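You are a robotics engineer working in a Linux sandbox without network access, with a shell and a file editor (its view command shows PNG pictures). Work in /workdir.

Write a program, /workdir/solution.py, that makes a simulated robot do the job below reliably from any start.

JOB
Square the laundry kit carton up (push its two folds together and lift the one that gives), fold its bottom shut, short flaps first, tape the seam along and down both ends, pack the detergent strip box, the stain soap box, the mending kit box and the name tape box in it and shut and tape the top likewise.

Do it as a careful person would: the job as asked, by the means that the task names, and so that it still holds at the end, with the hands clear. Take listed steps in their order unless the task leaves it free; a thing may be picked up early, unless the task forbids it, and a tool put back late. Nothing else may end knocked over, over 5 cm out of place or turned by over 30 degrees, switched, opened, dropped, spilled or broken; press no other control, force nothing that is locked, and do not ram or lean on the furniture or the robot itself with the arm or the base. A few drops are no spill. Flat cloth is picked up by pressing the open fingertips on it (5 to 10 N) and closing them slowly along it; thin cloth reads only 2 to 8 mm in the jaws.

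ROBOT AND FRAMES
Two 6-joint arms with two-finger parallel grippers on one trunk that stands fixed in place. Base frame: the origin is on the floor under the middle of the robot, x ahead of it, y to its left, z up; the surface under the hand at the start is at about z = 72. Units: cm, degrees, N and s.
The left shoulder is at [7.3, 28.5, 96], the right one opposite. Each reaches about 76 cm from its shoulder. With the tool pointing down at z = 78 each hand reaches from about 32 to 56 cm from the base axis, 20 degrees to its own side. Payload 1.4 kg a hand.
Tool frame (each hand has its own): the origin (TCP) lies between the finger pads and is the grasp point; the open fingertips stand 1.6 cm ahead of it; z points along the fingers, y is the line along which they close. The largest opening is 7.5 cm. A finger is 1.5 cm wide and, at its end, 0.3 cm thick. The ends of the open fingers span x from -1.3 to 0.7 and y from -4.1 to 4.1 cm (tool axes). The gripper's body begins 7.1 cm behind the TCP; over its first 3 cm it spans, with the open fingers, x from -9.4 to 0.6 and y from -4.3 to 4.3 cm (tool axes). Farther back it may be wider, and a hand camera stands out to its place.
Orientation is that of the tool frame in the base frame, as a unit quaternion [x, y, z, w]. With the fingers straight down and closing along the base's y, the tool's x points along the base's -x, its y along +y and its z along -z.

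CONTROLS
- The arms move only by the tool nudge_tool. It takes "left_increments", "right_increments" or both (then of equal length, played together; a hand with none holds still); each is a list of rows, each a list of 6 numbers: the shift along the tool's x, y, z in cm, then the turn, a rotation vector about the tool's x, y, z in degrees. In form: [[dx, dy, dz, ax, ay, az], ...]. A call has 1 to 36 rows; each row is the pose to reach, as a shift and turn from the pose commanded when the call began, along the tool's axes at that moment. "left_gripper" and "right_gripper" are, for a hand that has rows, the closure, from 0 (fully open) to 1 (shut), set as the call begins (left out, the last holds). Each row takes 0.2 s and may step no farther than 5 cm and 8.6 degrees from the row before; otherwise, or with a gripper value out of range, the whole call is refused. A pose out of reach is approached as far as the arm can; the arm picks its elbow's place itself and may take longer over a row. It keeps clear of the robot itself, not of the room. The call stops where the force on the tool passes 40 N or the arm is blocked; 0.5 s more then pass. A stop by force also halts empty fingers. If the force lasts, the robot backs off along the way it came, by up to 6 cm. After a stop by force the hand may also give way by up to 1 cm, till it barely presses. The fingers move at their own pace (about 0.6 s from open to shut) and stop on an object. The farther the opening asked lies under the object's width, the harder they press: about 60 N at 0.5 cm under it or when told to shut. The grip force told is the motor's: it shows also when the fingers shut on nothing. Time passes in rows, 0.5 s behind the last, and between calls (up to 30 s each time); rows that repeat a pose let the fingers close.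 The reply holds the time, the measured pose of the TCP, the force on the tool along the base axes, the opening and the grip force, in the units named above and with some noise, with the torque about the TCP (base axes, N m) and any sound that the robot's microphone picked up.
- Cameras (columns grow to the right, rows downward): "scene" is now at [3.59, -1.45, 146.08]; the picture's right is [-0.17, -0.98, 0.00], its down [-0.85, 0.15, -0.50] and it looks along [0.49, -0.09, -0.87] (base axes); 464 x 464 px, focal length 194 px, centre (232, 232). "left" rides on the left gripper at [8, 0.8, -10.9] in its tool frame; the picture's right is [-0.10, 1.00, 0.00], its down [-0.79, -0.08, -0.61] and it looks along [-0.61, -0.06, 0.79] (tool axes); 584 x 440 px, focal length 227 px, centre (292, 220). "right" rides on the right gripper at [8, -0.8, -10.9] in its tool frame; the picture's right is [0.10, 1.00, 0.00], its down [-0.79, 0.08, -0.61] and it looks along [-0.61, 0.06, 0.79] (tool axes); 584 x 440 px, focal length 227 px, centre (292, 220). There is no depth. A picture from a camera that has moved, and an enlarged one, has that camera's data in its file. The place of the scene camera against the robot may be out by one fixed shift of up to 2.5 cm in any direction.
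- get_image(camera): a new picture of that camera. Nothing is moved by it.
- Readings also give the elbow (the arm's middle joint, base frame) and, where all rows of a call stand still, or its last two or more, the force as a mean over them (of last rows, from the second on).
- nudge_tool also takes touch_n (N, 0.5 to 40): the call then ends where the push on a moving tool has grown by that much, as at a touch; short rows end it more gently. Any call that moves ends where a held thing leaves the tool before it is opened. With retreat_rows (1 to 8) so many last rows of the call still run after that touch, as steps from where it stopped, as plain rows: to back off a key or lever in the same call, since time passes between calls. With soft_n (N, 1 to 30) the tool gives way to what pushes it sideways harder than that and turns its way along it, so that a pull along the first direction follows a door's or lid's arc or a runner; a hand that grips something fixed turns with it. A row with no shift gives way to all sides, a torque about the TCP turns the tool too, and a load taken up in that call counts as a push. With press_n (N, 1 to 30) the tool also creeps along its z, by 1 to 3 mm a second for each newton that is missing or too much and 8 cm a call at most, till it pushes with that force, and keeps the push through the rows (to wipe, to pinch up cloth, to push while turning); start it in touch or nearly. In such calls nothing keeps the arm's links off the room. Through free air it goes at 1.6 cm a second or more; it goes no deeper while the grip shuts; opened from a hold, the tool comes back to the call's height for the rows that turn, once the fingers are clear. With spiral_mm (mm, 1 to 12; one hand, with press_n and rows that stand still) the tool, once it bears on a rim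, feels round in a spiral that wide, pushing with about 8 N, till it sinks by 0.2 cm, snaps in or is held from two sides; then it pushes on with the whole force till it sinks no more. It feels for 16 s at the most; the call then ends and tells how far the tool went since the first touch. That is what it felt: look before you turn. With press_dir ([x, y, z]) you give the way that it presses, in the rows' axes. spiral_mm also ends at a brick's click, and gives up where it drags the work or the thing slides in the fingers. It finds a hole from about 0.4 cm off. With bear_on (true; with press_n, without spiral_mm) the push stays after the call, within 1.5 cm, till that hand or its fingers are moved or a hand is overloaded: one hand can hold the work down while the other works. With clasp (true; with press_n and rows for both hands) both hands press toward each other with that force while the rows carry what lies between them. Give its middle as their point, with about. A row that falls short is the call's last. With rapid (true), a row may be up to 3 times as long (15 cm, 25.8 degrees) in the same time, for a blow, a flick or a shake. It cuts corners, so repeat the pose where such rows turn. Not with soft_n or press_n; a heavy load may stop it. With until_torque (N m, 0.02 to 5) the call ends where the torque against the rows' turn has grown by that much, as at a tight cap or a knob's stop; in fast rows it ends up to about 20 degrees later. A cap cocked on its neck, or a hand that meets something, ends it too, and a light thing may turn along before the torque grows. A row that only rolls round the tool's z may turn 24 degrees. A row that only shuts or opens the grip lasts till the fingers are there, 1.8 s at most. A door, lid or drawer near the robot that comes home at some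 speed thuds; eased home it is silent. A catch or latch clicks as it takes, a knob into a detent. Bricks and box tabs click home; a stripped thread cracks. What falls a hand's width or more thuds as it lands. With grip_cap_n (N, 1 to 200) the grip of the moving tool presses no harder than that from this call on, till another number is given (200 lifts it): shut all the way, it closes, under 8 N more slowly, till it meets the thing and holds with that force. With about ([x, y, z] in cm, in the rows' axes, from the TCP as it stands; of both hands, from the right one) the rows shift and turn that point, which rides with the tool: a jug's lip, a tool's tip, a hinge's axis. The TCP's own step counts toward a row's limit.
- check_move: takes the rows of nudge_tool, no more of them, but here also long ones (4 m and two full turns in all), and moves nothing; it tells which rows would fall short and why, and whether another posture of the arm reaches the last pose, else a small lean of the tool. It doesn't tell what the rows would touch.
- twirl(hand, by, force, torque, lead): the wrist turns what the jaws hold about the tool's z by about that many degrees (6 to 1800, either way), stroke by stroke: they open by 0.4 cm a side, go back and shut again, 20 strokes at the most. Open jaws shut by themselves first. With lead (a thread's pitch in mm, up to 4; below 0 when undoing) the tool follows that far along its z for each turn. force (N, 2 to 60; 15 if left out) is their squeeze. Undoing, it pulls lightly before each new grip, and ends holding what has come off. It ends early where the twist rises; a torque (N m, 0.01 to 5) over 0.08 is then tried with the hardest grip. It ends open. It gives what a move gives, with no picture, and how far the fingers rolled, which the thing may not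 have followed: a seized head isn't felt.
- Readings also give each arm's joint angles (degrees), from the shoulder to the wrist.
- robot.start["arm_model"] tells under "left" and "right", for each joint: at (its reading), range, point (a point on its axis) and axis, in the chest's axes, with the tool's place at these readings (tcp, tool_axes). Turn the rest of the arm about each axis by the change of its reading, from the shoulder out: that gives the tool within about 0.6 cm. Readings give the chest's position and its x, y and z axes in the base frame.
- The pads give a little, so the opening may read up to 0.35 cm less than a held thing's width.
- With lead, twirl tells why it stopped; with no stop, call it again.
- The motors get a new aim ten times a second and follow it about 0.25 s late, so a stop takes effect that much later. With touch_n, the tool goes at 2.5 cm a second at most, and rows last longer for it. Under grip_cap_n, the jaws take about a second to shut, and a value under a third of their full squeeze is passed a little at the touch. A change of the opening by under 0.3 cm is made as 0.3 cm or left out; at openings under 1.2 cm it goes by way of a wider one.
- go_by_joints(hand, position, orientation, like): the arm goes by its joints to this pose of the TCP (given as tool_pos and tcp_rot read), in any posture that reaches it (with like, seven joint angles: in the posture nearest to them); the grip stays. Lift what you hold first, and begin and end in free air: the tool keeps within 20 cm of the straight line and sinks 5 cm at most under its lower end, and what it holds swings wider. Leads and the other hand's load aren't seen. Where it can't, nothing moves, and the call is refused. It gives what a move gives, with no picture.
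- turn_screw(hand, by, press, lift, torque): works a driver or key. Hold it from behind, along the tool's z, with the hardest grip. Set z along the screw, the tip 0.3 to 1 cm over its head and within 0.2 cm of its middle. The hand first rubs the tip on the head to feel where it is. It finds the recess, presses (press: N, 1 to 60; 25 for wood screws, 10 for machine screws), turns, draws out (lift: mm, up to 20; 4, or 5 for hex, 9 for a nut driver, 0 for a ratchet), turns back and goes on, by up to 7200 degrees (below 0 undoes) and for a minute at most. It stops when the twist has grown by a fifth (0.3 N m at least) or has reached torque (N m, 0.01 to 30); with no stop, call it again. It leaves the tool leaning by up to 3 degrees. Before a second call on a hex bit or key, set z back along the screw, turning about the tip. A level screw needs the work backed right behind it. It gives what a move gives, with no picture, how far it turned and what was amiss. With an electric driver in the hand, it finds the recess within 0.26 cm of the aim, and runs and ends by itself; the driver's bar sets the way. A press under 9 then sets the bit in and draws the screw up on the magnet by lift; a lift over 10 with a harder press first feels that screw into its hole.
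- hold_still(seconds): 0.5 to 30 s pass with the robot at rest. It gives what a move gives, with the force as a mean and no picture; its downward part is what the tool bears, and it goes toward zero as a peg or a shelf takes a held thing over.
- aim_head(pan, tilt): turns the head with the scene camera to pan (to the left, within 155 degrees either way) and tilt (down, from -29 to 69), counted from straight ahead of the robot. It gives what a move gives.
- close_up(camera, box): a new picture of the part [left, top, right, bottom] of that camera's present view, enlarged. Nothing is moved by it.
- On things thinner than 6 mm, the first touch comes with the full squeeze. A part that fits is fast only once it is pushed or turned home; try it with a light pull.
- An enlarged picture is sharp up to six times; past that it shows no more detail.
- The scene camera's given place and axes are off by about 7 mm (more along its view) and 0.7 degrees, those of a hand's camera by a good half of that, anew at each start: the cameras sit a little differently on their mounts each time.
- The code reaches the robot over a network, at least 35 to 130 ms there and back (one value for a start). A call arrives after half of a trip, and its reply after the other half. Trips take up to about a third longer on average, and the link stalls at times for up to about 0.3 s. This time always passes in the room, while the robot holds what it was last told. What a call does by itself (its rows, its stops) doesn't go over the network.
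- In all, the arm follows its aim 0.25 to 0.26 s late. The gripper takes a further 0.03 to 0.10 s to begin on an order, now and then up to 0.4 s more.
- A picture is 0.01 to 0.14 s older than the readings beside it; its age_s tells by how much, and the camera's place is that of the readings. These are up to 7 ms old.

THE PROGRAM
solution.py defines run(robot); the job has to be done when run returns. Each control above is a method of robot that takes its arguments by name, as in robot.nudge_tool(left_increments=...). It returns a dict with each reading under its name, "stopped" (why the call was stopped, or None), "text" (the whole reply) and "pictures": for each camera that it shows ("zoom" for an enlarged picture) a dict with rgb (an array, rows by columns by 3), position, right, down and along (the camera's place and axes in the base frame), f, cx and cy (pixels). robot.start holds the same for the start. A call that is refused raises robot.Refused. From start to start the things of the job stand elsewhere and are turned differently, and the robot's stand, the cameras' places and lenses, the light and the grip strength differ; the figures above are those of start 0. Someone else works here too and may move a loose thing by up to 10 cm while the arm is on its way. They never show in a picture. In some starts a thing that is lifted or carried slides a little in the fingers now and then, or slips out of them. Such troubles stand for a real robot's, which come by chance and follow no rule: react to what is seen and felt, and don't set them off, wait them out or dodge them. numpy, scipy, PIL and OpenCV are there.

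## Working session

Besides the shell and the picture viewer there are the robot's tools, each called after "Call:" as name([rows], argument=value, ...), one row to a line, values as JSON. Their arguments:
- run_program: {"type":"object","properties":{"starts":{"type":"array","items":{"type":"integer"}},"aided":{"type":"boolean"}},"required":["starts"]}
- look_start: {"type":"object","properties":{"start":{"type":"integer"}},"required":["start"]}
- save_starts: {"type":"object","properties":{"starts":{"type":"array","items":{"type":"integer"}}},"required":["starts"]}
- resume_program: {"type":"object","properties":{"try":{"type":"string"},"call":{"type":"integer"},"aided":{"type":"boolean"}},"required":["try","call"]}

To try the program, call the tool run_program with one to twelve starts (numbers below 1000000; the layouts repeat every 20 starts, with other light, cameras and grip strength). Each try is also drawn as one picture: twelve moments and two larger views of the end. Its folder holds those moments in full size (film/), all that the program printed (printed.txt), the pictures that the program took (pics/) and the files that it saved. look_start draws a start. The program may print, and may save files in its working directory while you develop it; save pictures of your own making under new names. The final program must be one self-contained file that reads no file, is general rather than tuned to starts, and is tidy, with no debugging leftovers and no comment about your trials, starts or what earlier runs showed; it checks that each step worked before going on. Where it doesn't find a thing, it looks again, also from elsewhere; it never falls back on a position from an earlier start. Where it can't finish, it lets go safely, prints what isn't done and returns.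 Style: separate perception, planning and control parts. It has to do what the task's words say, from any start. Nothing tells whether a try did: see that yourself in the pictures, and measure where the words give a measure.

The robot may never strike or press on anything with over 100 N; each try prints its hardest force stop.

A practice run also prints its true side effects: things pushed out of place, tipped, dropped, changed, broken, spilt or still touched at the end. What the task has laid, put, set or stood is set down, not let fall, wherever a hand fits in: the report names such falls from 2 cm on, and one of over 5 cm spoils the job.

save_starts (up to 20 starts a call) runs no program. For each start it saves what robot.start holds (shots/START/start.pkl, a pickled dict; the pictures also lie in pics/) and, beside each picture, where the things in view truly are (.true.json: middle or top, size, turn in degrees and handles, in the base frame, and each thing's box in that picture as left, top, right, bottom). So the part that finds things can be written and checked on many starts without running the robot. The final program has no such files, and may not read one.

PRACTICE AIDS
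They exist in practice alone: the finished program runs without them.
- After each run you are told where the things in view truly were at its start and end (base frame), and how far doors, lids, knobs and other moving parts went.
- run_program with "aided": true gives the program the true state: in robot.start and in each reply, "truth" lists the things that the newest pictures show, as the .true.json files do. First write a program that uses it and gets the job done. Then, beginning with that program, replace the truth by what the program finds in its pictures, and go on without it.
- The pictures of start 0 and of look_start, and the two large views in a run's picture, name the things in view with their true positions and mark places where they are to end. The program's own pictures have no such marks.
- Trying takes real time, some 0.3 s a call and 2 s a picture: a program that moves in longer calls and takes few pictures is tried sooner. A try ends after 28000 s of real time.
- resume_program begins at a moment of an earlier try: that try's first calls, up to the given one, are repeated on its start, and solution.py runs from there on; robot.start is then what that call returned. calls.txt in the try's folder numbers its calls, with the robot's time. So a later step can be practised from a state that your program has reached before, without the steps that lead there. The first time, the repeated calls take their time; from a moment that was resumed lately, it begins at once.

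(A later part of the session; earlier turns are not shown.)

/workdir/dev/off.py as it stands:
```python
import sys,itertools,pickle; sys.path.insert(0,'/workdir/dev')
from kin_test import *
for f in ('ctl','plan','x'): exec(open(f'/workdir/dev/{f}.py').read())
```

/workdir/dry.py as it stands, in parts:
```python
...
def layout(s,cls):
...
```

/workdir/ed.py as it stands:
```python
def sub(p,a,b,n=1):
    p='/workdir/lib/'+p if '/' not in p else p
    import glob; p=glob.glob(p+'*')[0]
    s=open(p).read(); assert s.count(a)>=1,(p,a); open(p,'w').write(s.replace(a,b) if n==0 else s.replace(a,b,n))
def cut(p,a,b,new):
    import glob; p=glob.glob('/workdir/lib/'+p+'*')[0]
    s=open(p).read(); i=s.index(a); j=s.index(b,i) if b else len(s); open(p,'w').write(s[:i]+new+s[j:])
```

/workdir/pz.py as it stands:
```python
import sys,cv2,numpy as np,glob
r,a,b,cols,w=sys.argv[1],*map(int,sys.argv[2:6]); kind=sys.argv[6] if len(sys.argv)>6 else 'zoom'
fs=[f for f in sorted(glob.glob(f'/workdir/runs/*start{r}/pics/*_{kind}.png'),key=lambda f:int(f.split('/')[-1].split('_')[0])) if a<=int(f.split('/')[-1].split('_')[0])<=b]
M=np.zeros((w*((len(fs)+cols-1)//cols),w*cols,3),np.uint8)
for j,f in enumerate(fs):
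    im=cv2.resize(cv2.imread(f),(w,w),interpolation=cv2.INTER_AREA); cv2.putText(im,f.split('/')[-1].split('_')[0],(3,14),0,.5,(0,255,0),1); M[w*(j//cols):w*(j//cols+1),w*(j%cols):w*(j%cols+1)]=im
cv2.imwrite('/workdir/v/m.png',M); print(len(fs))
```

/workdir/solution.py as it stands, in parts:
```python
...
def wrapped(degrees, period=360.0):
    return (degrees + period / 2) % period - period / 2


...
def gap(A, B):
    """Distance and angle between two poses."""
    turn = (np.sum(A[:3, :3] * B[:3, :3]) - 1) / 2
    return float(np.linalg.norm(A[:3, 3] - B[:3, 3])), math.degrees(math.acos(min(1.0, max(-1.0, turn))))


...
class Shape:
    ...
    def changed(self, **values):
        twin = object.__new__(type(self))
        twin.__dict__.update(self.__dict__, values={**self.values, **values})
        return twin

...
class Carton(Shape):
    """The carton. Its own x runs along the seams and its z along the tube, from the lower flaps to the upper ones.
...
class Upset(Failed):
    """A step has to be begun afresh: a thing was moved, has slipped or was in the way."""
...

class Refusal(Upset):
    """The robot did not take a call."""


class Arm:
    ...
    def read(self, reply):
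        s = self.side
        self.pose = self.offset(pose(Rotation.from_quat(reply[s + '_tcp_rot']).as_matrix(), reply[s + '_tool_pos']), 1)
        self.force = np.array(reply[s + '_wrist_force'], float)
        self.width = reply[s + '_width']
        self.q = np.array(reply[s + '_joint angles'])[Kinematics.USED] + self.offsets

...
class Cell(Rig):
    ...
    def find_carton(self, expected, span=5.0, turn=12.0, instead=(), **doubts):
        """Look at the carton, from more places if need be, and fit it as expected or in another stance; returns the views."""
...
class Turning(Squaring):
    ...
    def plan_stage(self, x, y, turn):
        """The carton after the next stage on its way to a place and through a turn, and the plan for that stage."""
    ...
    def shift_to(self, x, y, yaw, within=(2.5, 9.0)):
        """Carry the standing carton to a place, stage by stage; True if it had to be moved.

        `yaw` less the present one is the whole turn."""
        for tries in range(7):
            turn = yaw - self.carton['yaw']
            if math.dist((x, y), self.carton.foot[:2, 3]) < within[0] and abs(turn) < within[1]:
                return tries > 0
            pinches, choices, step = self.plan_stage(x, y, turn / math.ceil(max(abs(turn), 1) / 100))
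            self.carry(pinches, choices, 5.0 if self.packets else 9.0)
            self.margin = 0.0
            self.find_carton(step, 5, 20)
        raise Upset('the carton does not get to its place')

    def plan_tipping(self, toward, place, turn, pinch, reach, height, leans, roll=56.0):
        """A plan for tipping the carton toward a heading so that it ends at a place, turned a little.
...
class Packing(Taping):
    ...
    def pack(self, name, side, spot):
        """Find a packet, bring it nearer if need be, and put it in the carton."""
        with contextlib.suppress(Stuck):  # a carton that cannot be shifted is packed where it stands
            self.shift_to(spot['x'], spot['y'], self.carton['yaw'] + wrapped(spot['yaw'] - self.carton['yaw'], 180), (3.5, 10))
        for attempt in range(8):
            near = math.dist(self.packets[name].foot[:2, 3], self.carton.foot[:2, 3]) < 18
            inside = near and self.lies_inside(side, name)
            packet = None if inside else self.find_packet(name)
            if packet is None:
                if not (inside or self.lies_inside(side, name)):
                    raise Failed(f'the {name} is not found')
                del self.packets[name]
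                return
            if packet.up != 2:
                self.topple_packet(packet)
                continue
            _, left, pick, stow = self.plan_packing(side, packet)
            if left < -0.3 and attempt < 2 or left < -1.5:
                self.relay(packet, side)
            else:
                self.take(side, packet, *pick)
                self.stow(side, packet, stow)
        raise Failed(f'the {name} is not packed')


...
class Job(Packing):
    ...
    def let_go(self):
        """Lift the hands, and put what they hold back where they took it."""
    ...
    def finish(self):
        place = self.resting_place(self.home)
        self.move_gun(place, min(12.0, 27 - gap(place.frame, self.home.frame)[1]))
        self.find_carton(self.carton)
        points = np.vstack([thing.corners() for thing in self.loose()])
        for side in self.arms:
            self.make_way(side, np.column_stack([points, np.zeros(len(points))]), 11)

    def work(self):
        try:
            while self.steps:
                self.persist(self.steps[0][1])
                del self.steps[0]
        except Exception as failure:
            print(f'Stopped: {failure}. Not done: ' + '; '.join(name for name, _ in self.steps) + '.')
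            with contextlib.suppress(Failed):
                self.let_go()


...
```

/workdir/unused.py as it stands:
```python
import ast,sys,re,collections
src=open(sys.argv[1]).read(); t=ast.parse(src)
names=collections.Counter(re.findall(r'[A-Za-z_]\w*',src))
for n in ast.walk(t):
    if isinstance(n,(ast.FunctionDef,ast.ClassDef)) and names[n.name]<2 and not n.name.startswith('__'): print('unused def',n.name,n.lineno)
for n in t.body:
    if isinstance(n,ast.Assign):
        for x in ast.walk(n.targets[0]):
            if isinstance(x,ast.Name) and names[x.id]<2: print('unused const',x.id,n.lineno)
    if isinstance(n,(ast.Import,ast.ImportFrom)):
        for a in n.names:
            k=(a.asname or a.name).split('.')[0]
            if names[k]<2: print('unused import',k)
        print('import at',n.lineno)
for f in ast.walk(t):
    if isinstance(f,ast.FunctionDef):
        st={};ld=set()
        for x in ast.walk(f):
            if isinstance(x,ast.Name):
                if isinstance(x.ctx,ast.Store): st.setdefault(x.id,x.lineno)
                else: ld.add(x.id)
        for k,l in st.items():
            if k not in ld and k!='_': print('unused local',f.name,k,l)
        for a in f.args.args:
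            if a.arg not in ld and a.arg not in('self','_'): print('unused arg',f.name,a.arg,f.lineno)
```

View /workdir/v/m.png

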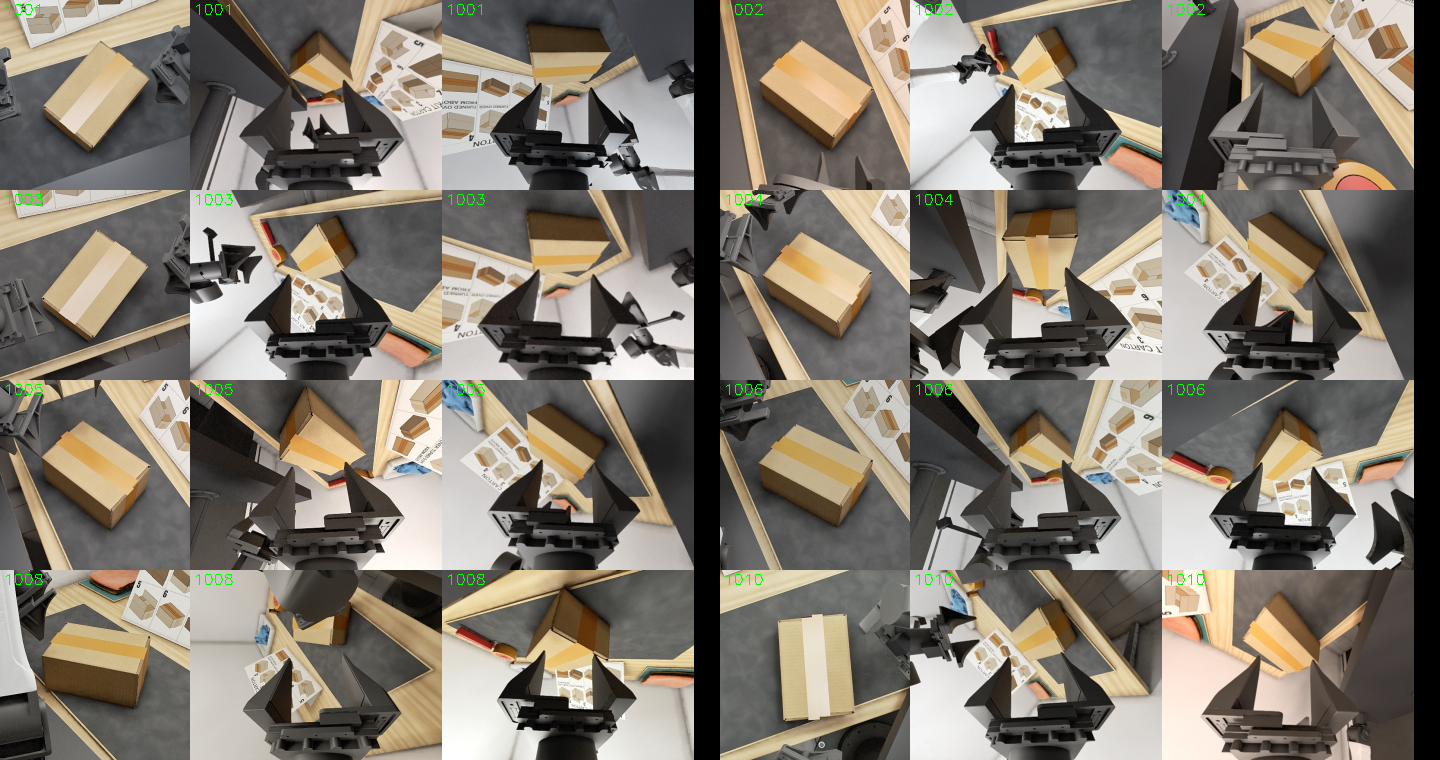

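Call:
run_program(starts=[1020,1011,1012,1013,1014])

```text
start 1020: the program ran to its end; ended at 6943 s after 4341 calls; force stops 0; side effects: lk carton left top is still touched; picture: runs/151_start1020/film.png
truly, at the start (base frame, cm): detergent strip box middle [51.0, -18.0, 74.3], turned -47.0 degrees; laundry kit carton inside top [31.5, -18.1, 80.7], turned -137.0 degrees; stain soap box middle [59.0, -6.1, 74.4], turned 102.0 degrees; mending kit box middle [43.9, -6.5, 74.0], turned 53.0 degrees; name tape box middle [51.1, 6.4, 74.1], turned 61.0 degrees; laundry kit carton back top flap middle [29.7, -38.1, 74.0], turned to 0.0 degrees (shut 90.0, open 0.0); laundry kit carton back wall middle [23.6, -31.6, 74.0], turned to 178.0 degrees (shut 90.0, open 0.0); black work board middle [29.0, -27.9, 72.4], turned -137.0 degrees; laundry kit carton front top flap middle [40.6, -27.8, 73.1], turned to 0.0 degrees (shut 90.0, open 0.0); laundry kit carton left top flap middle [42.9, -25.1, 73.7], turned to 0.0 degrees (shut 90.0, open 0.0); laundry kit carton left bottom flap middle [31.3, -12.8, 73.7], turned to 0.0 degrees (shut 90.0, open 0.0); laundry kit carton left wall middle [37.1, -19.0, 73.7], turned to 2.0 degrees (shut 90.0, open 0.0); laundry kit carton front bottom flap middle [28.4, -14.9, 73.1], turned to 0.0 degrees (shut 90.0, open 0.0); laundry kit carton back bottom flap middle [17.5, -25.2, 74.0], turned to 0.0 degrees (shut 90.0, open 0.0); carton leaflet middle [55.5, -48.4, 85.3], turned -142.0 degrees; red tape gun middle [5.2, -50.7, 75.8], turned -47.0 degrees
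truly, at the end (base frame, cm): laundry kit carton middle [31.6, -18.6, 78.1], turned -18.0 degrees; detergent strip box middle [33.1, -22.8, 75.0], turned 161.0 degrees; laundry kit carton inside top [29.3, -26.0, 73.8], turned -18.0 degrees; stain soap box middle [31.5, -30.2, 75.3], turned -16.0 degrees; mending kit box middle [48.1, 6.5, 74.0], turned 117.0 degrees; name tape box middle [54.1, 8.2, 74.1], turned 86.0 degrees; laundry kit carton back top flap middle [27.5, -33.6, 87.3], turned to -6.1 degrees (shut 90.0, open 0.0); laundry kit carton left top flap middle [17.6, -22.1, 86.5], turned to -21.4 degrees (shut 90.0, open 0.0); laundry kit carton front top flap middle [31.6, -18.6, 87.0], turned to 2.3 degrees (shut 90.0, open 0.0); laundry kit carton back wall middle [27.6, -33.4, 78.5], turned to 92.6 degrees (shut 90.0, open 0.0); laundry kit carton right top flap middle [42.0, -29.7, 86.3], turned to -27.9 degrees (shut 90.0, open 0.0); laundry kit carton left wall middle [18.9, -22.6, 78.3], turned to 87.4 degrees (shut 90.0, open 0.0); laundry kit carton back bottom flap middle [28.7, -29.9, 73.2], turned to 88.8 degrees (shut 90.0, open 0.0); laundry kit carton left bottom flap middle [22.6, -23.7, 73.6], turned to 89.7 degrees (shut 90.0, open 0.0); laundry kit carton right wall middle [40.2, -29.4, 78.3], turned to 87.4 degrees (shut 90.0, open 0.0); black work board middle [29.1, -28.0, 72.4], turned -137.0 degrees
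truly, parts that move: laundry kit carton back top flap turns from 90 (shut) to 0 (open) degrees: 0 at the start, -38.7 to 19.5 on the way, -6.1 at the end; laundry kit carton back wall turns from 90 (shut) to 0 (open) degrees: 178 at the start, 45.6 to 178 on the way, 92.6 at the end; laundry kit carton front top flap turns from 90 (shut) to 0 (open) degrees: 0 at the start, -37.3 to 11.5 on the way, 2.3 at the end; laundry kit carton left top flap turns from 90 (shut) to 0 (open) degrees: 0 at the start, -58.9 to 2.4 on the way, -21.4 at the end; laundry kit carton left bottom flap turns from 90 (shut) to 0 (open) degrees: 0 at the start, 0 to 149.6 on the way, 89.7 at the end; laundry kit carton left wall turns from 90 (shut) to 0 (open) degrees: 2 at the start, 2 to 134.4 on the way, 87.4 at the end; laundry kit carton front bottom flap turns from 90 (shut) to 0 (open) degrees: 0 at the start, -38.4 to 90.6 on the way, 88.8 at the end; laundry kit carton back bottom flap turns from 90 (shut) to 0 (open) degrees: 0 at the start, -37.5 to 90.5 on the way, 88.8 at the end
the carton has not turned over; trying again
the carton does not get to its place; trying again
the carton does not get to its place; trying again
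the carton does not get to its place; trying again
the carton does not get to its place; trying again
the carton does not get to its place; trying again
the carton does not get to its place; trying again
the carton does not get to its place; trying again
the carton does not get to its place; trying again
the carton does not get to its place; trying again
the carton does not get to its place; trying again
the carton does not get to its place; trying again
the carton does not get to its place; trying again
the carton does not get to its place; trying again
the carton does not get to its place; trying again
the carton does not get to its place; trying again
the carton does not get to its place; trying again
Stopped: it went wrong too often. Not done: pack the four boxes; fold the top shut; tape the top; put the tape gun back.

start 1011: the program ran to its end; ended at 1995 s after 1027 calls; force stops 0; side effects: none; picture: runs/151_start1011/film.png
truly, at the start (base frame, cm): laundry kit carton middle [35.2, -8.9, 73.1], turned -89.0 degrees; detergent strip box middle [43.7, 13.5, 74.3], turned 75.0 degrees; laundry kit carton inside top [30.7, -9.0, 80.7], turned -89.0 degrees; stain soap box middle [36.5, 25.5, 74.4], turned 18.0 degrees; mending kit box middle [30.9, 13.5, 74.0], turned -86.0 degrees; name tape box middle [23.7, 7.9, 74.1], turned -93.0 degrees; laundry kit carton left wall middle [35.1, -5.4, 73.7], turned to 2.0 degrees (shut 90.0, open 0.0); laundry kit carton left bottom flap middle [26.6, -5.5, 73.7], turned to 0.0 degrees (shut 90.0, open 0.0); laundry kit carton front bottom flap middle [26.3, -9.0, 73.1], turned to 0.0 degrees (shut 90.0, open 0.0); black work board middle [36.3, -17.4, 72.4], turned -89.0 degrees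; laundry kit carton back wall middle [35.3, -23.9, 74.0], turned to 178.0 degrees (shut 90.0, open 0.0); laundry kit carton back bottom flap middle [26.5, -24.0, 74.0], turned to 0.0 degrees (shut 90.0, open 0.0); laundry kit carton left top flap middle [43.6, -5.3, 73.7], turned to 0.0 degrees (shut 90.0, open 0.0); laundry kit carton front top flap middle [44.1, -8.8, 73.1], turned to 0.0 degrees (shut 90.0, open 0.0); laundry kit carton right wall middle [35.4, -27.4, 73.3], turned to 2.0 degrees (shut 90.0, open 0.0); laundry kit carton right bottom flap middle [26.9, -27.5, 73.3], turned to -0.0 degrees (shut 90.0, open 0.0)
truly, at the end (base frame, cm): laundry kit carton middle [32.4, -14.7, 78.1], turned 124.0 degrees; laundry kit carton right top flap middle [34.7, -4.0, 82.8], turned to 90.0 degrees (shut 90.0, open 0.0); laundry kit carton front top flap middle [35.6, -12.6, 83.2], turned to 90.3 degrees (shut 90.0, open 0.0); laundry kit carton right wall middle [32.4, -0.9, 78.1], turned to 87.5 degrees (shut 90.0, open 0.0); laundry kit carton back top flap middle [41.6, -7.8, 83.2], turned to 90.3 degrees (shut 90.0, open 0.0); laundry kit carton left top flap middle [42.6, -16.4, 82.5], turned to 94.3 degrees (shut 90.0, open 0.0); laundry kit carton back wall middle [44.8, -5.7, 78.1], turned to 92.5 degrees (shut 90.0, open 0.0); black work board middle [36.4, -17.5, 72.4], turned -89.0 degrees; laundry kit carton left wall middle [44.8, -19.5, 78.1], turned to 87.5 degrees (shut 90.0, open 0.0)
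truly, parts that move: laundry kit carton left wall turns from 90 (shut) to 0 (open) degrees: 2 at the start, 2 to 134.7 on the way, 87.5 at the end; laundry kit carton left bottom flap turns from 90 (shut) to 0 (open) degrees: 0 at the start, 0 to 164.7 on the way, 89.7 at the end; laundry kit carton front bottom flap turns from 90 (shut) to 0 (open) degrees: 0 at the start, -32 to 90.6 on the way, 90 at the end; laundry kit carton back wall turns from 90 (shut) to 0 (open) degrees: 178 at the start, 45.3 to 178 on the way, 92.5 at the end; laundry kit carton back bottom flap turns from 90 (shut) to 0 (open) degrees: 0 at the start, -40 to 90.6 on the way, 90 at the end; laundry kit carton left top flap turns from 90 (shut) to 0 (open) degrees: 0 at the start, -56.4 to 156.2 on the way, 94.3 at the end; laundry kit carton front top flap turns from 90 (shut) to 0 (open) degrees: 0 at the start, -37.3 to 90.4 on the way, 90.3 at the end; laundry kit carton right wall turns from 90 (shut) to 0 (open) degrees: 2 at the start, 2 to 134.8 on the way, 87.5 at the end
the carton does not get to its place; trying again
the tape gun has slipped out of the fingers; trying again
the name tape box has slipped out of the fingers; trying again
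the tape gun has slipped out of the fingers; trying again

start 1012: the program ran to its end; ended at 1612 s after 807 calls; force stops 0; side effects: none; picture: runs/151_start1012/film.png
truly, at the start (base frame, cm): laundry kit carton middle [35.5, -9.1, 73.1], turned -90.0 degrees; detergent strip box middle [50.0, 8.8, 74.3], turned 51.0 degrees; laundry kit carton inside top [31.1, -9.1, 80.7], turned -90.0 degrees; stain soap box middle [32.1, 20.1, 74.4], turned -87.0 degrees; mending kit box middle [44.4, 24.6, 74.0], turned 5.0 degrees; name tape box middle [24.0, 15.4, 74.1], turned -93.0 degrees; laundry kit carton front bottom flap middle [26.6, -9.1, 73.1], turned to 0.0 degrees (shut 90.0, open 0.0); laundry kit carton left bottom flap middle [27.0, -5.6, 73.7], turned to 0.0 degrees (shut 90.0, open 0.0); laundry kit carton left wall middle [35.5, -5.5, 73.7], turned to 2.0 degrees (shut 90.0, open 0.0); laundry kit carton back bottom flap middle [26.7, -24.1, 74.0], turned to 0.0 degrees (shut 90.0, open 0.0); black work board middle [36.5, -17.6, 72.4], turned -90.0 degrees; laundry kit carton back wall middle [35.5, -24.0, 74.0], turned to 178.0 degrees (shut 90.0, open 0.0); laundry kit carton left top flap middle [44.0, -5.5, 73.7], turned to 0.0 degrees (shut 90.0, open 0.0); laundry kit carton front top flap middle [44.4, -9.0, 73.1], turned to 0.0 degrees (shut 90.0, open 0.0); laundry kit carton back top flap middle [44.4, -24.0, 74.0], turned to 0.0 degrees (shut 90.0, open 0.0); red tape gun middle [36.9, -50.5, 75.8], turned 0.0 degrees
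truly, at the end (base frame, cm): laundry kit carton middle [31.1, -18.4, 78.1], turned 129.0 degrees; laundry kit carton right top flap middle [32.5, -7.9, 82.8], turned to 90.0 degrees (shut 90.0, open 0.0); laundry kit carton left top flap middle [41.8, -19.3, 82.3], turned to 98.3 degrees (shut 90.0, open 0.0); laundry kit carton left wall middle [44.1, -22.3, 78.1], turned to 90.2 degrees (shut 90.0, open 0.0); laundry kit carton back top flap middle [40.1, -11.2, 83.2], turned to 90.3 degrees (shut 90.0, open 0.0); laundry kit carton right wall middle [30.1, -4.9, 78.1], turned to 90.2 degrees (shut 90.0, open 0.0); laundry kit carton front top flap middle [34.1, -16.0, 83.2], turned to 90.2 degrees (shut 90.0, open 0.0); laundry kit carton back wall middle [43.1, -8.8, 78.1], turned to 89.8 degrees (shut 90.0, open 0.0); red tape gun middle [37.4, -50.4, 75.8], turned 1.0 degrees; black work board middle [36.6, -17.6, 72.4], turned -90.0 degrees; carton leaflet middle [71.5, -7.6, 85.3], turned -100.0 degrees
truly, parts that move: laundry kit carton front bottom flap turns from 90 (shut) to 0 (open) degrees: 0 at the start, -32.7 to 90.8 on the way, 90 at the end; laundry kit carton left bottom flap turns from 90 (shut) to 0 (open) degrees: 0 at the start, 0 to 161.9 on the way, 95.4 at the end; laundry kit carton left wall turns from 90 (shut) to 0 (open) degrees: 2 at the start, 2 to 134.6 on the way, 90.2 at the end; laundry kit carton back bottom flap turns from 90 (shut) to 0 (open) degrees: 0 at the start, -41.1 to 90.8 on the way, 90 at the end; laundry kit carton back wall turns from 90 (shut) to 0 (open) degrees: 178 at the start, 45.4 to 178 on the way, 89.8 at the end; laundry kit carton left top flap turns from 90 (shut) to 0 (open) degrees: 0 at the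 start, -62.8 to 161.7 on the way, 98.3 at the end; laundry kit carton front top flap turns from 90 (shut) to 0 (open) degrees: 0 at the start, -42.3 to 91.3 on the way, 90.2 at the end; laundry kit carton back top flap turns from 90 (shut) to 0 (open) degrees: 0 at the start, -40.7 to 90.3 on the way, 90.3 at the end

start 1013: the program ran to its end; ended at 1621 s after 810 calls; force stops 0; side effects: none; picture: runs/151_start1013/film.png
truly, at the start (base frame, cm): laundry kit carton middle [34.1, -8.1, 73.1], turned -91.0 degrees; detergent strip box middle [50.5, 15.6, 74.3], turned 104.0 degrees; laundry kit carton inside top [29.7, -8.0, 80.7], turned -91.0 degrees; stain soap box middle [33.7, 25.9, 74.4], turned -167.0 degrees; mending kit box middle [30.7, 14.5, 74.0], turned -88.0 degrees; name tape box middle [23.3, 16.7, 74.1], turned -94.0 degrees; laundry kit carton back wall middle [33.8, -23.1, 74.0], turned to 178.0 degrees (shut 90.0, open 0.0); black work board middle [34.9, -16.6, 72.4], turned -91.0 degrees; laundry kit carton back top flap middle [42.7, -23.3, 74.0], turned to 0.0 degrees (shut 90.0, open 0.0); laundry kit carton left wall middle [34.2, -4.6, 73.7], turned to 2.0 degrees (shut 90.0, open 0.0); laundry kit carton front top flap middle [43.0, -8.3, 73.1], turned to 0.0 degrees (shut 90.0, open 0.0); laundry kit carton left top flap middle [42.7, -4.8, 73.7], turned to 0.0 degrees (shut 90.0, open 0.0); laundry kit carton back bottom flap middle [24.9, -22.9, 74.0], turned to 0.0 degrees (shut 90.0, open 0.0); laundry kit carton front bottom flap middle [25.3, -7.9, 73.1], turned to 0.0 degrees (shut 90.0, open 0.0); laundry kit carton left bottom flap middle [25.7, -4.4, 73.7], turned to 0.0 degrees (shut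 90.0, open 0.0); carton leaflet middle [64.6, -16.3, 85.3], turned -90.0 degrees
truly, at the end (base frame, cm): laundry kit carton middle [30.9, -14.7, 78.1], turned 127.0 degrees; laundry kit carton front top flap middle [34.0, -12.4, 83.2], turned to 90.3 degrees (shut 90.0, open 0.0); laundry kit carton left top flap middle [41.2, -15.8, 82.3], turned to 98.3 degrees (shut 90.0, open 0.0); laundry kit carton right top flap middle [32.6, -3.8, 82.8], turned to 90.0 degrees (shut 90.0, open 0.0); laundry kit carton right wall middle [30.2, -0.8, 78.1], turned to 87.4 degrees (shut 90.0, open 0.0); laundry kit carton left wall middle [43.6, -18.8, 78.1], turned to 87.4 degrees (shut 90.0, open 0.0); laundry kit carton back top flap middle [39.8, -7.2, 83.2], turned to 90.3 degrees (shut 90.0, open 0.0); black work board middle [35.0, -16.7, 72.4], turned -91.0 degrees; laundry kit carton back wall middle [42.8, -5.0, 78.1], turned to 92.6 degrees (shut 90.0, open 0.0); red tape gun middle [34.7, -49.5, 75.8], turned -1.0 degrees; carton leaflet middle [64.6, -16.3, 85.3], turned -90.0 degrees
truly, parts that move: laundry kit carton back wall turns from 90 (shut) to 0 (open) degrees: 178 at the start, 45.5 to 178 on the way, 92.6 at the end; laundry kit carton back top flap turns from 90 (shut) to 0 (open) degrees: 0 at the start, -41 to 90.3 on the way, 90.3 at the end; laundry kit carton left wall turns from 90 (shut) to 0 (open) degrees: 2 at the start, 2 to 134.5 on the way, 87.4 at the end; laundry kit carton front top flap turns from 90 (shut) to 0 (open) degrees: 0 at the start, -40.7 to 90.5 on the way, 90.3 at the end; laundry kit carton left top flap turns from 90 (shut) to 0 (open) degrees: 0 at the start, -62.3 to 162 on the way, 98.3 at the end; laundry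 kit carton back bottom flap turns from 90 (shut) to 0 (open) degrees: 0 at the start, -41.4 to 90.7 on the way, 90 at the end; laundry kit carton front bottom flap turns from 90 (shut) to 0 (open) degrees: 0 at the start, -36.7 to 90.6 on the way, 90 at the end; laundry kit carton left bottom flap turns from 90 (shut) to 0 (open) degrees: 0 at the start, 0 to 163.8 on the way, 96.1 at the end
the tape does not lie as it should; trying again

start 1014: the program ran to its end; ended at 1544 s after 797 calls; force stops 0; side effects: none; picture: runs/151_start1014/film.png
truly, at the start (base frame, cm): laundry kit carton middle [40.0, 3.5, 73.1], turned -90.0 degrees; detergent strip box middle [60.0, 23.8, 74.1], turned 161.0 degrees; laundry kit carton inside top [35.5, 3.5, 80.7], turned -90.0 degrees; stain soap box middle [31.5, 37.8, 74.4], turned -4.0 degrees; mending kit box middle [46.0, 35.6, 74.0], turned 179.0 degrees; name tape box middle [28.5, 28.0, 74.1], turned -93.0 degrees; laundry kit carton back bottom flap middle [31.1, -11.5, 74.0], turned to 0.0 degrees (shut 90.0, open 0.0); laundry kit carton front bottom flap middle [31.1, 3.5, 73.1], turned to 0.0 degrees (shut 90.0, open 0.0); laundry kit carton left bottom flap middle [31.5, 7.0, 73.7], turned to 0.0 degrees (shut 90.0, open 0.0); laundry kit carton back wall middle [40.0, -11.5, 74.0], turned to 178.0 degrees (shut 90.0, open 0.0); laundry kit carton left wall middle [40.0, 7.0, 73.7], turned to 2.0 degrees (shut 90.0, open 0.0); black work board middle [41.0, -5.0, 72.4], turned -90.0 degrees; laundry kit carton left top flap middle [48.5, 7.0, 73.7], turned to 0.0 degrees (shut 90.0, open 0.0); laundry kit carton back top flap middle [48.9, -11.5, 74.0], turned to 0.0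 degrees (shut 90.0, open 0.0); laundry kit carton front top flap middle [48.9, 3.5, 73.1], turned to 0.0 degrees (shut 90.0, open 0.0); red tape gun middle [41.4, -38.0, 75.8], turned 0.0 degrees
truly, at the end (base frame, cm): laundry kit carton middle [31.1, -13.6, 78.1], turned 123.0 degrees; laundry kit carton front top flap middle [34.3, -11.6, 83.2], turned to 90.2 degrees (shut 90.0, open 0.0); laundry kit carton back top flap middle [41.1, -7.8, 83.2], turned to 90.3 degrees (shut 90.0, open 0.0); laundry kit carton right top flap middle [33.6, -3.6, 82.8], turned to 90.0 degrees (shut 90.0, open 0.0); laundry kit carton left top flap middle [41.8, -15.9, 82.3], turned to 97.5 degrees (shut 90.0, open 0.0); laundry kit carton back wall middle [44.3, -5.8, 78.1], turned to 88.1 degrees (shut 90.0, open 0.0); laundry kit carton left wall middle [43.7, -19.1, 78.1], turned to 91.9 degrees (shut 90.0, open 0.0); laundry kit carton right wall middle [31.6, -0.3, 78.1], turned to 91.9 degrees (shut 90.0, open 0.0); black work board middle [41.1, -5.0, 72.4], turned -90.0 degrees; red tape gun middle [41.4, -37.6, 75.8], turned 1.0 degrees; carton leaflet middle [72.3, -9.4, 85.3], turned -98.0 degrees
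truly, parts that move: laundry kit carton back bottom flap turns from 90 (shut) to 0 (open) degrees: 0 at the start, -38.3 to 90.7 on the way, 90 at the end; laundry kit carton front bottom flap turns from 90 (shut) to 0 (open) degrees: 0 at the start, -32.8 to 90.6 on the way, 90 at the end; laundry kit carton left bottom flap turns from 90 (shut) to 0 (open) degrees: 0 at the start, 0 to 166 on the way, 97.8 at the end; laundry kit carton back wall turns from 90 (shut) to 0 (open) degrees: 178 at the start, 45.4 to 178 on the way, 88.1 at the end; laundry kit carton left wall turns from 90 (shut) to 0 (open) degrees: 2 at the start, 2 to 134.6 on the way, 91.9 at the end; laundry kit carton left top flap turns from 90 (shut) to 0 (open) degrees: 0 at the start, -60.4 to 161.3 on the way, 97.5 at the end; laundry kit carton back top flap turns from 90 (shut) to 0 (open) degrees: 0 at the start, -39 to 90.4 on the way, 90.3 at the end; laundry kit carton front top flap turns from 90 (shut) to 0 (open) degrees: 0 at the start, -34.2 to 91.2 on the way, 90.2 at the end
```

```bash
cd /workdir && cp solution.py sol_final_v2.py && python3 pz.py 1020 690 1330 10 136 && cp v/m.png v/m1.png && python3 pz.py 1011 130 700 10 136
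```

```text
63
54
```

View /workdir/v/m1.png

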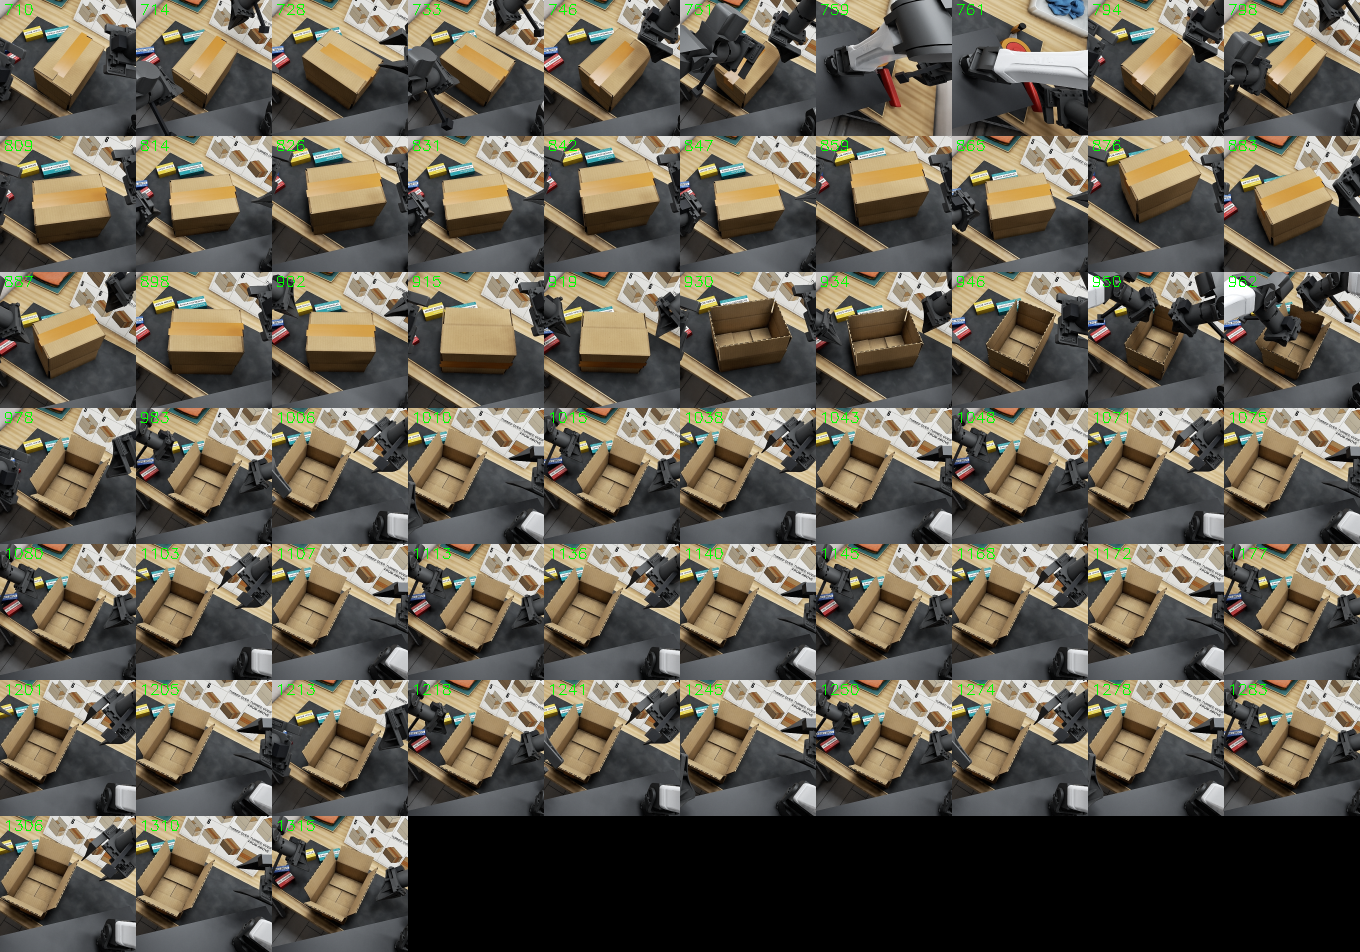

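View /workdir/v/m.png

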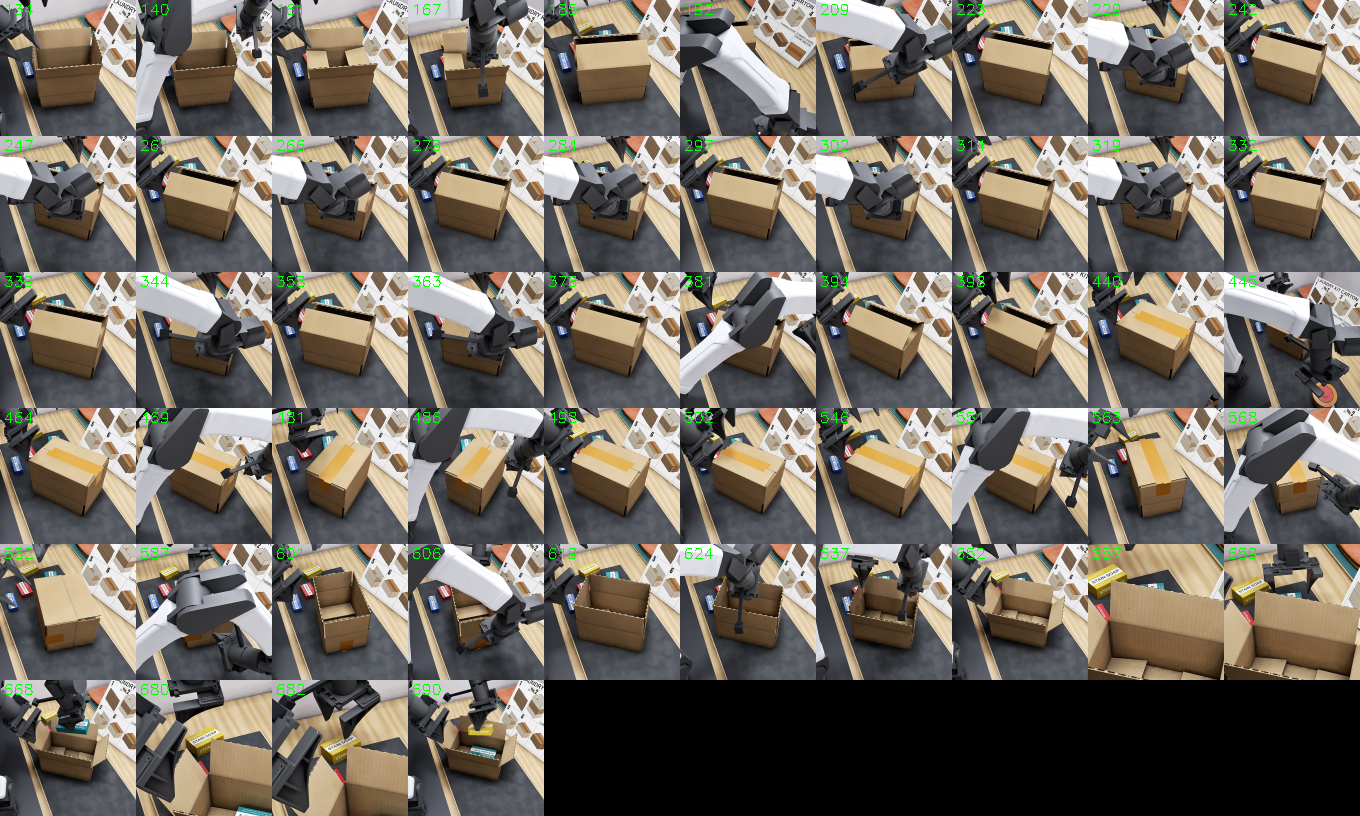

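```bash
cd /workdir && cp -r lib lib_bak26 && cat > e1.py <<'E'
from ed import *
sub('e_', "class Refusal(Upset):", '''class Shortfall(Upset):
    """A thing has not got to where it was carried."""


class Refusal(Upset):''')
sub('h_', """        for tries in range(7):
            turn = yaw - self.carton['yaw']
""", """        upsets, stalls = self.upsets, 0
        for tries in range(7):
            start, turn = self.carton.foot, yaw - self.carton['yaw']
""")
sub('h_', """            pinches, choices, step = self.plan_stage(x, y, turn / math.ceil(max(abs(turn), 1) / 100))
""", """            self.upsets = upsets + stalls % 4  # a carry that did nothing is tried with the hands set otherwise
            pinches, choices, step = self.plan_stage(x, y, turn / math.ceil(max(abs(turn), 1) / 100))
            self.upsets = upsets
""")
sub('h_', """            self.find_carton(step, 5, 20)
        raise Upset('the carton does not get to its place')
""", """            self.find_carton(step, 5, 20)
            stalls += bool(np.all(np.less(gap(start, self.carton.foot), (1.5, 5))))
        raise Shortfall('the carton does not get to its place')
""")
sub('k_', """        with contextlib.suppress(Stuck):  # a carton that cannot be shifted is packed where it stands
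            self.shift_to(spot['x'], spot['y'], self.carton['yaw'] + wrapped(spot['yaw'] - self.carton['yaw'], 180), (3.5, 10))
""", """        try:
            self.shift_to(spot['x'], spot['y'], self.carton['yaw'] + wrapped(spot['yaw'] - self.carton['yaw'], 180), (3.5, 10))
        except (Stuck, Shortfall):  # a carton that cannot be shifted is packed where it stands
            spot.values.update(self.carton.values)
""")
sub('m_', """        self.find_carton(self.carton)
        points = np.vstack""", """        self.find_carton(self.carton)
        self.stand_clear()

    def stand_clear(self):
        points = np.vstack""")
sub('m_', """            with contextlib.suppress(Failed):
                self.let_go()""", """            with contextlib.suppress(Failed, ValueError):
                self.let_go()
                self.stand_clear()""")
E
python3 e1.py && ./mkf solution.py && python3 -m py_compile solution.py && python3 unused.py solution.py | grep -v import; diff sol_final_v2.py solution.py | grep -c '^[<>]'; cat > t8.py <<'E'
exec(open('dry.py').read())
g=layout(11,Job); g.carton=Carton(35,-9,-20,'upright',**dict.fromkeys(Carton.LOWER,90)); c=g.carton
g.plan_stage=lambda x,y,t:(print(g.upsets,end=' '),None,c.changed(x=x,y=y,yaw=c['yaw']+t)); g.carry=lambda *a:None
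g.find_carton=lambda s,*a:None
try: g.shift_to(30,-12,-30)
except Shortfall as e: print(e,g.upsets)
g.find_carton=lambda s,*a:setattr(g,'carton',s); print(g.shift_to(30,-12,-30),g.carton['x'])
E
timeout 40 python3 t8.py
```

```text
unused def run 2985
22
0 1 2 3 0 1 2 the carton does not get to its place 0
0 True 30
```

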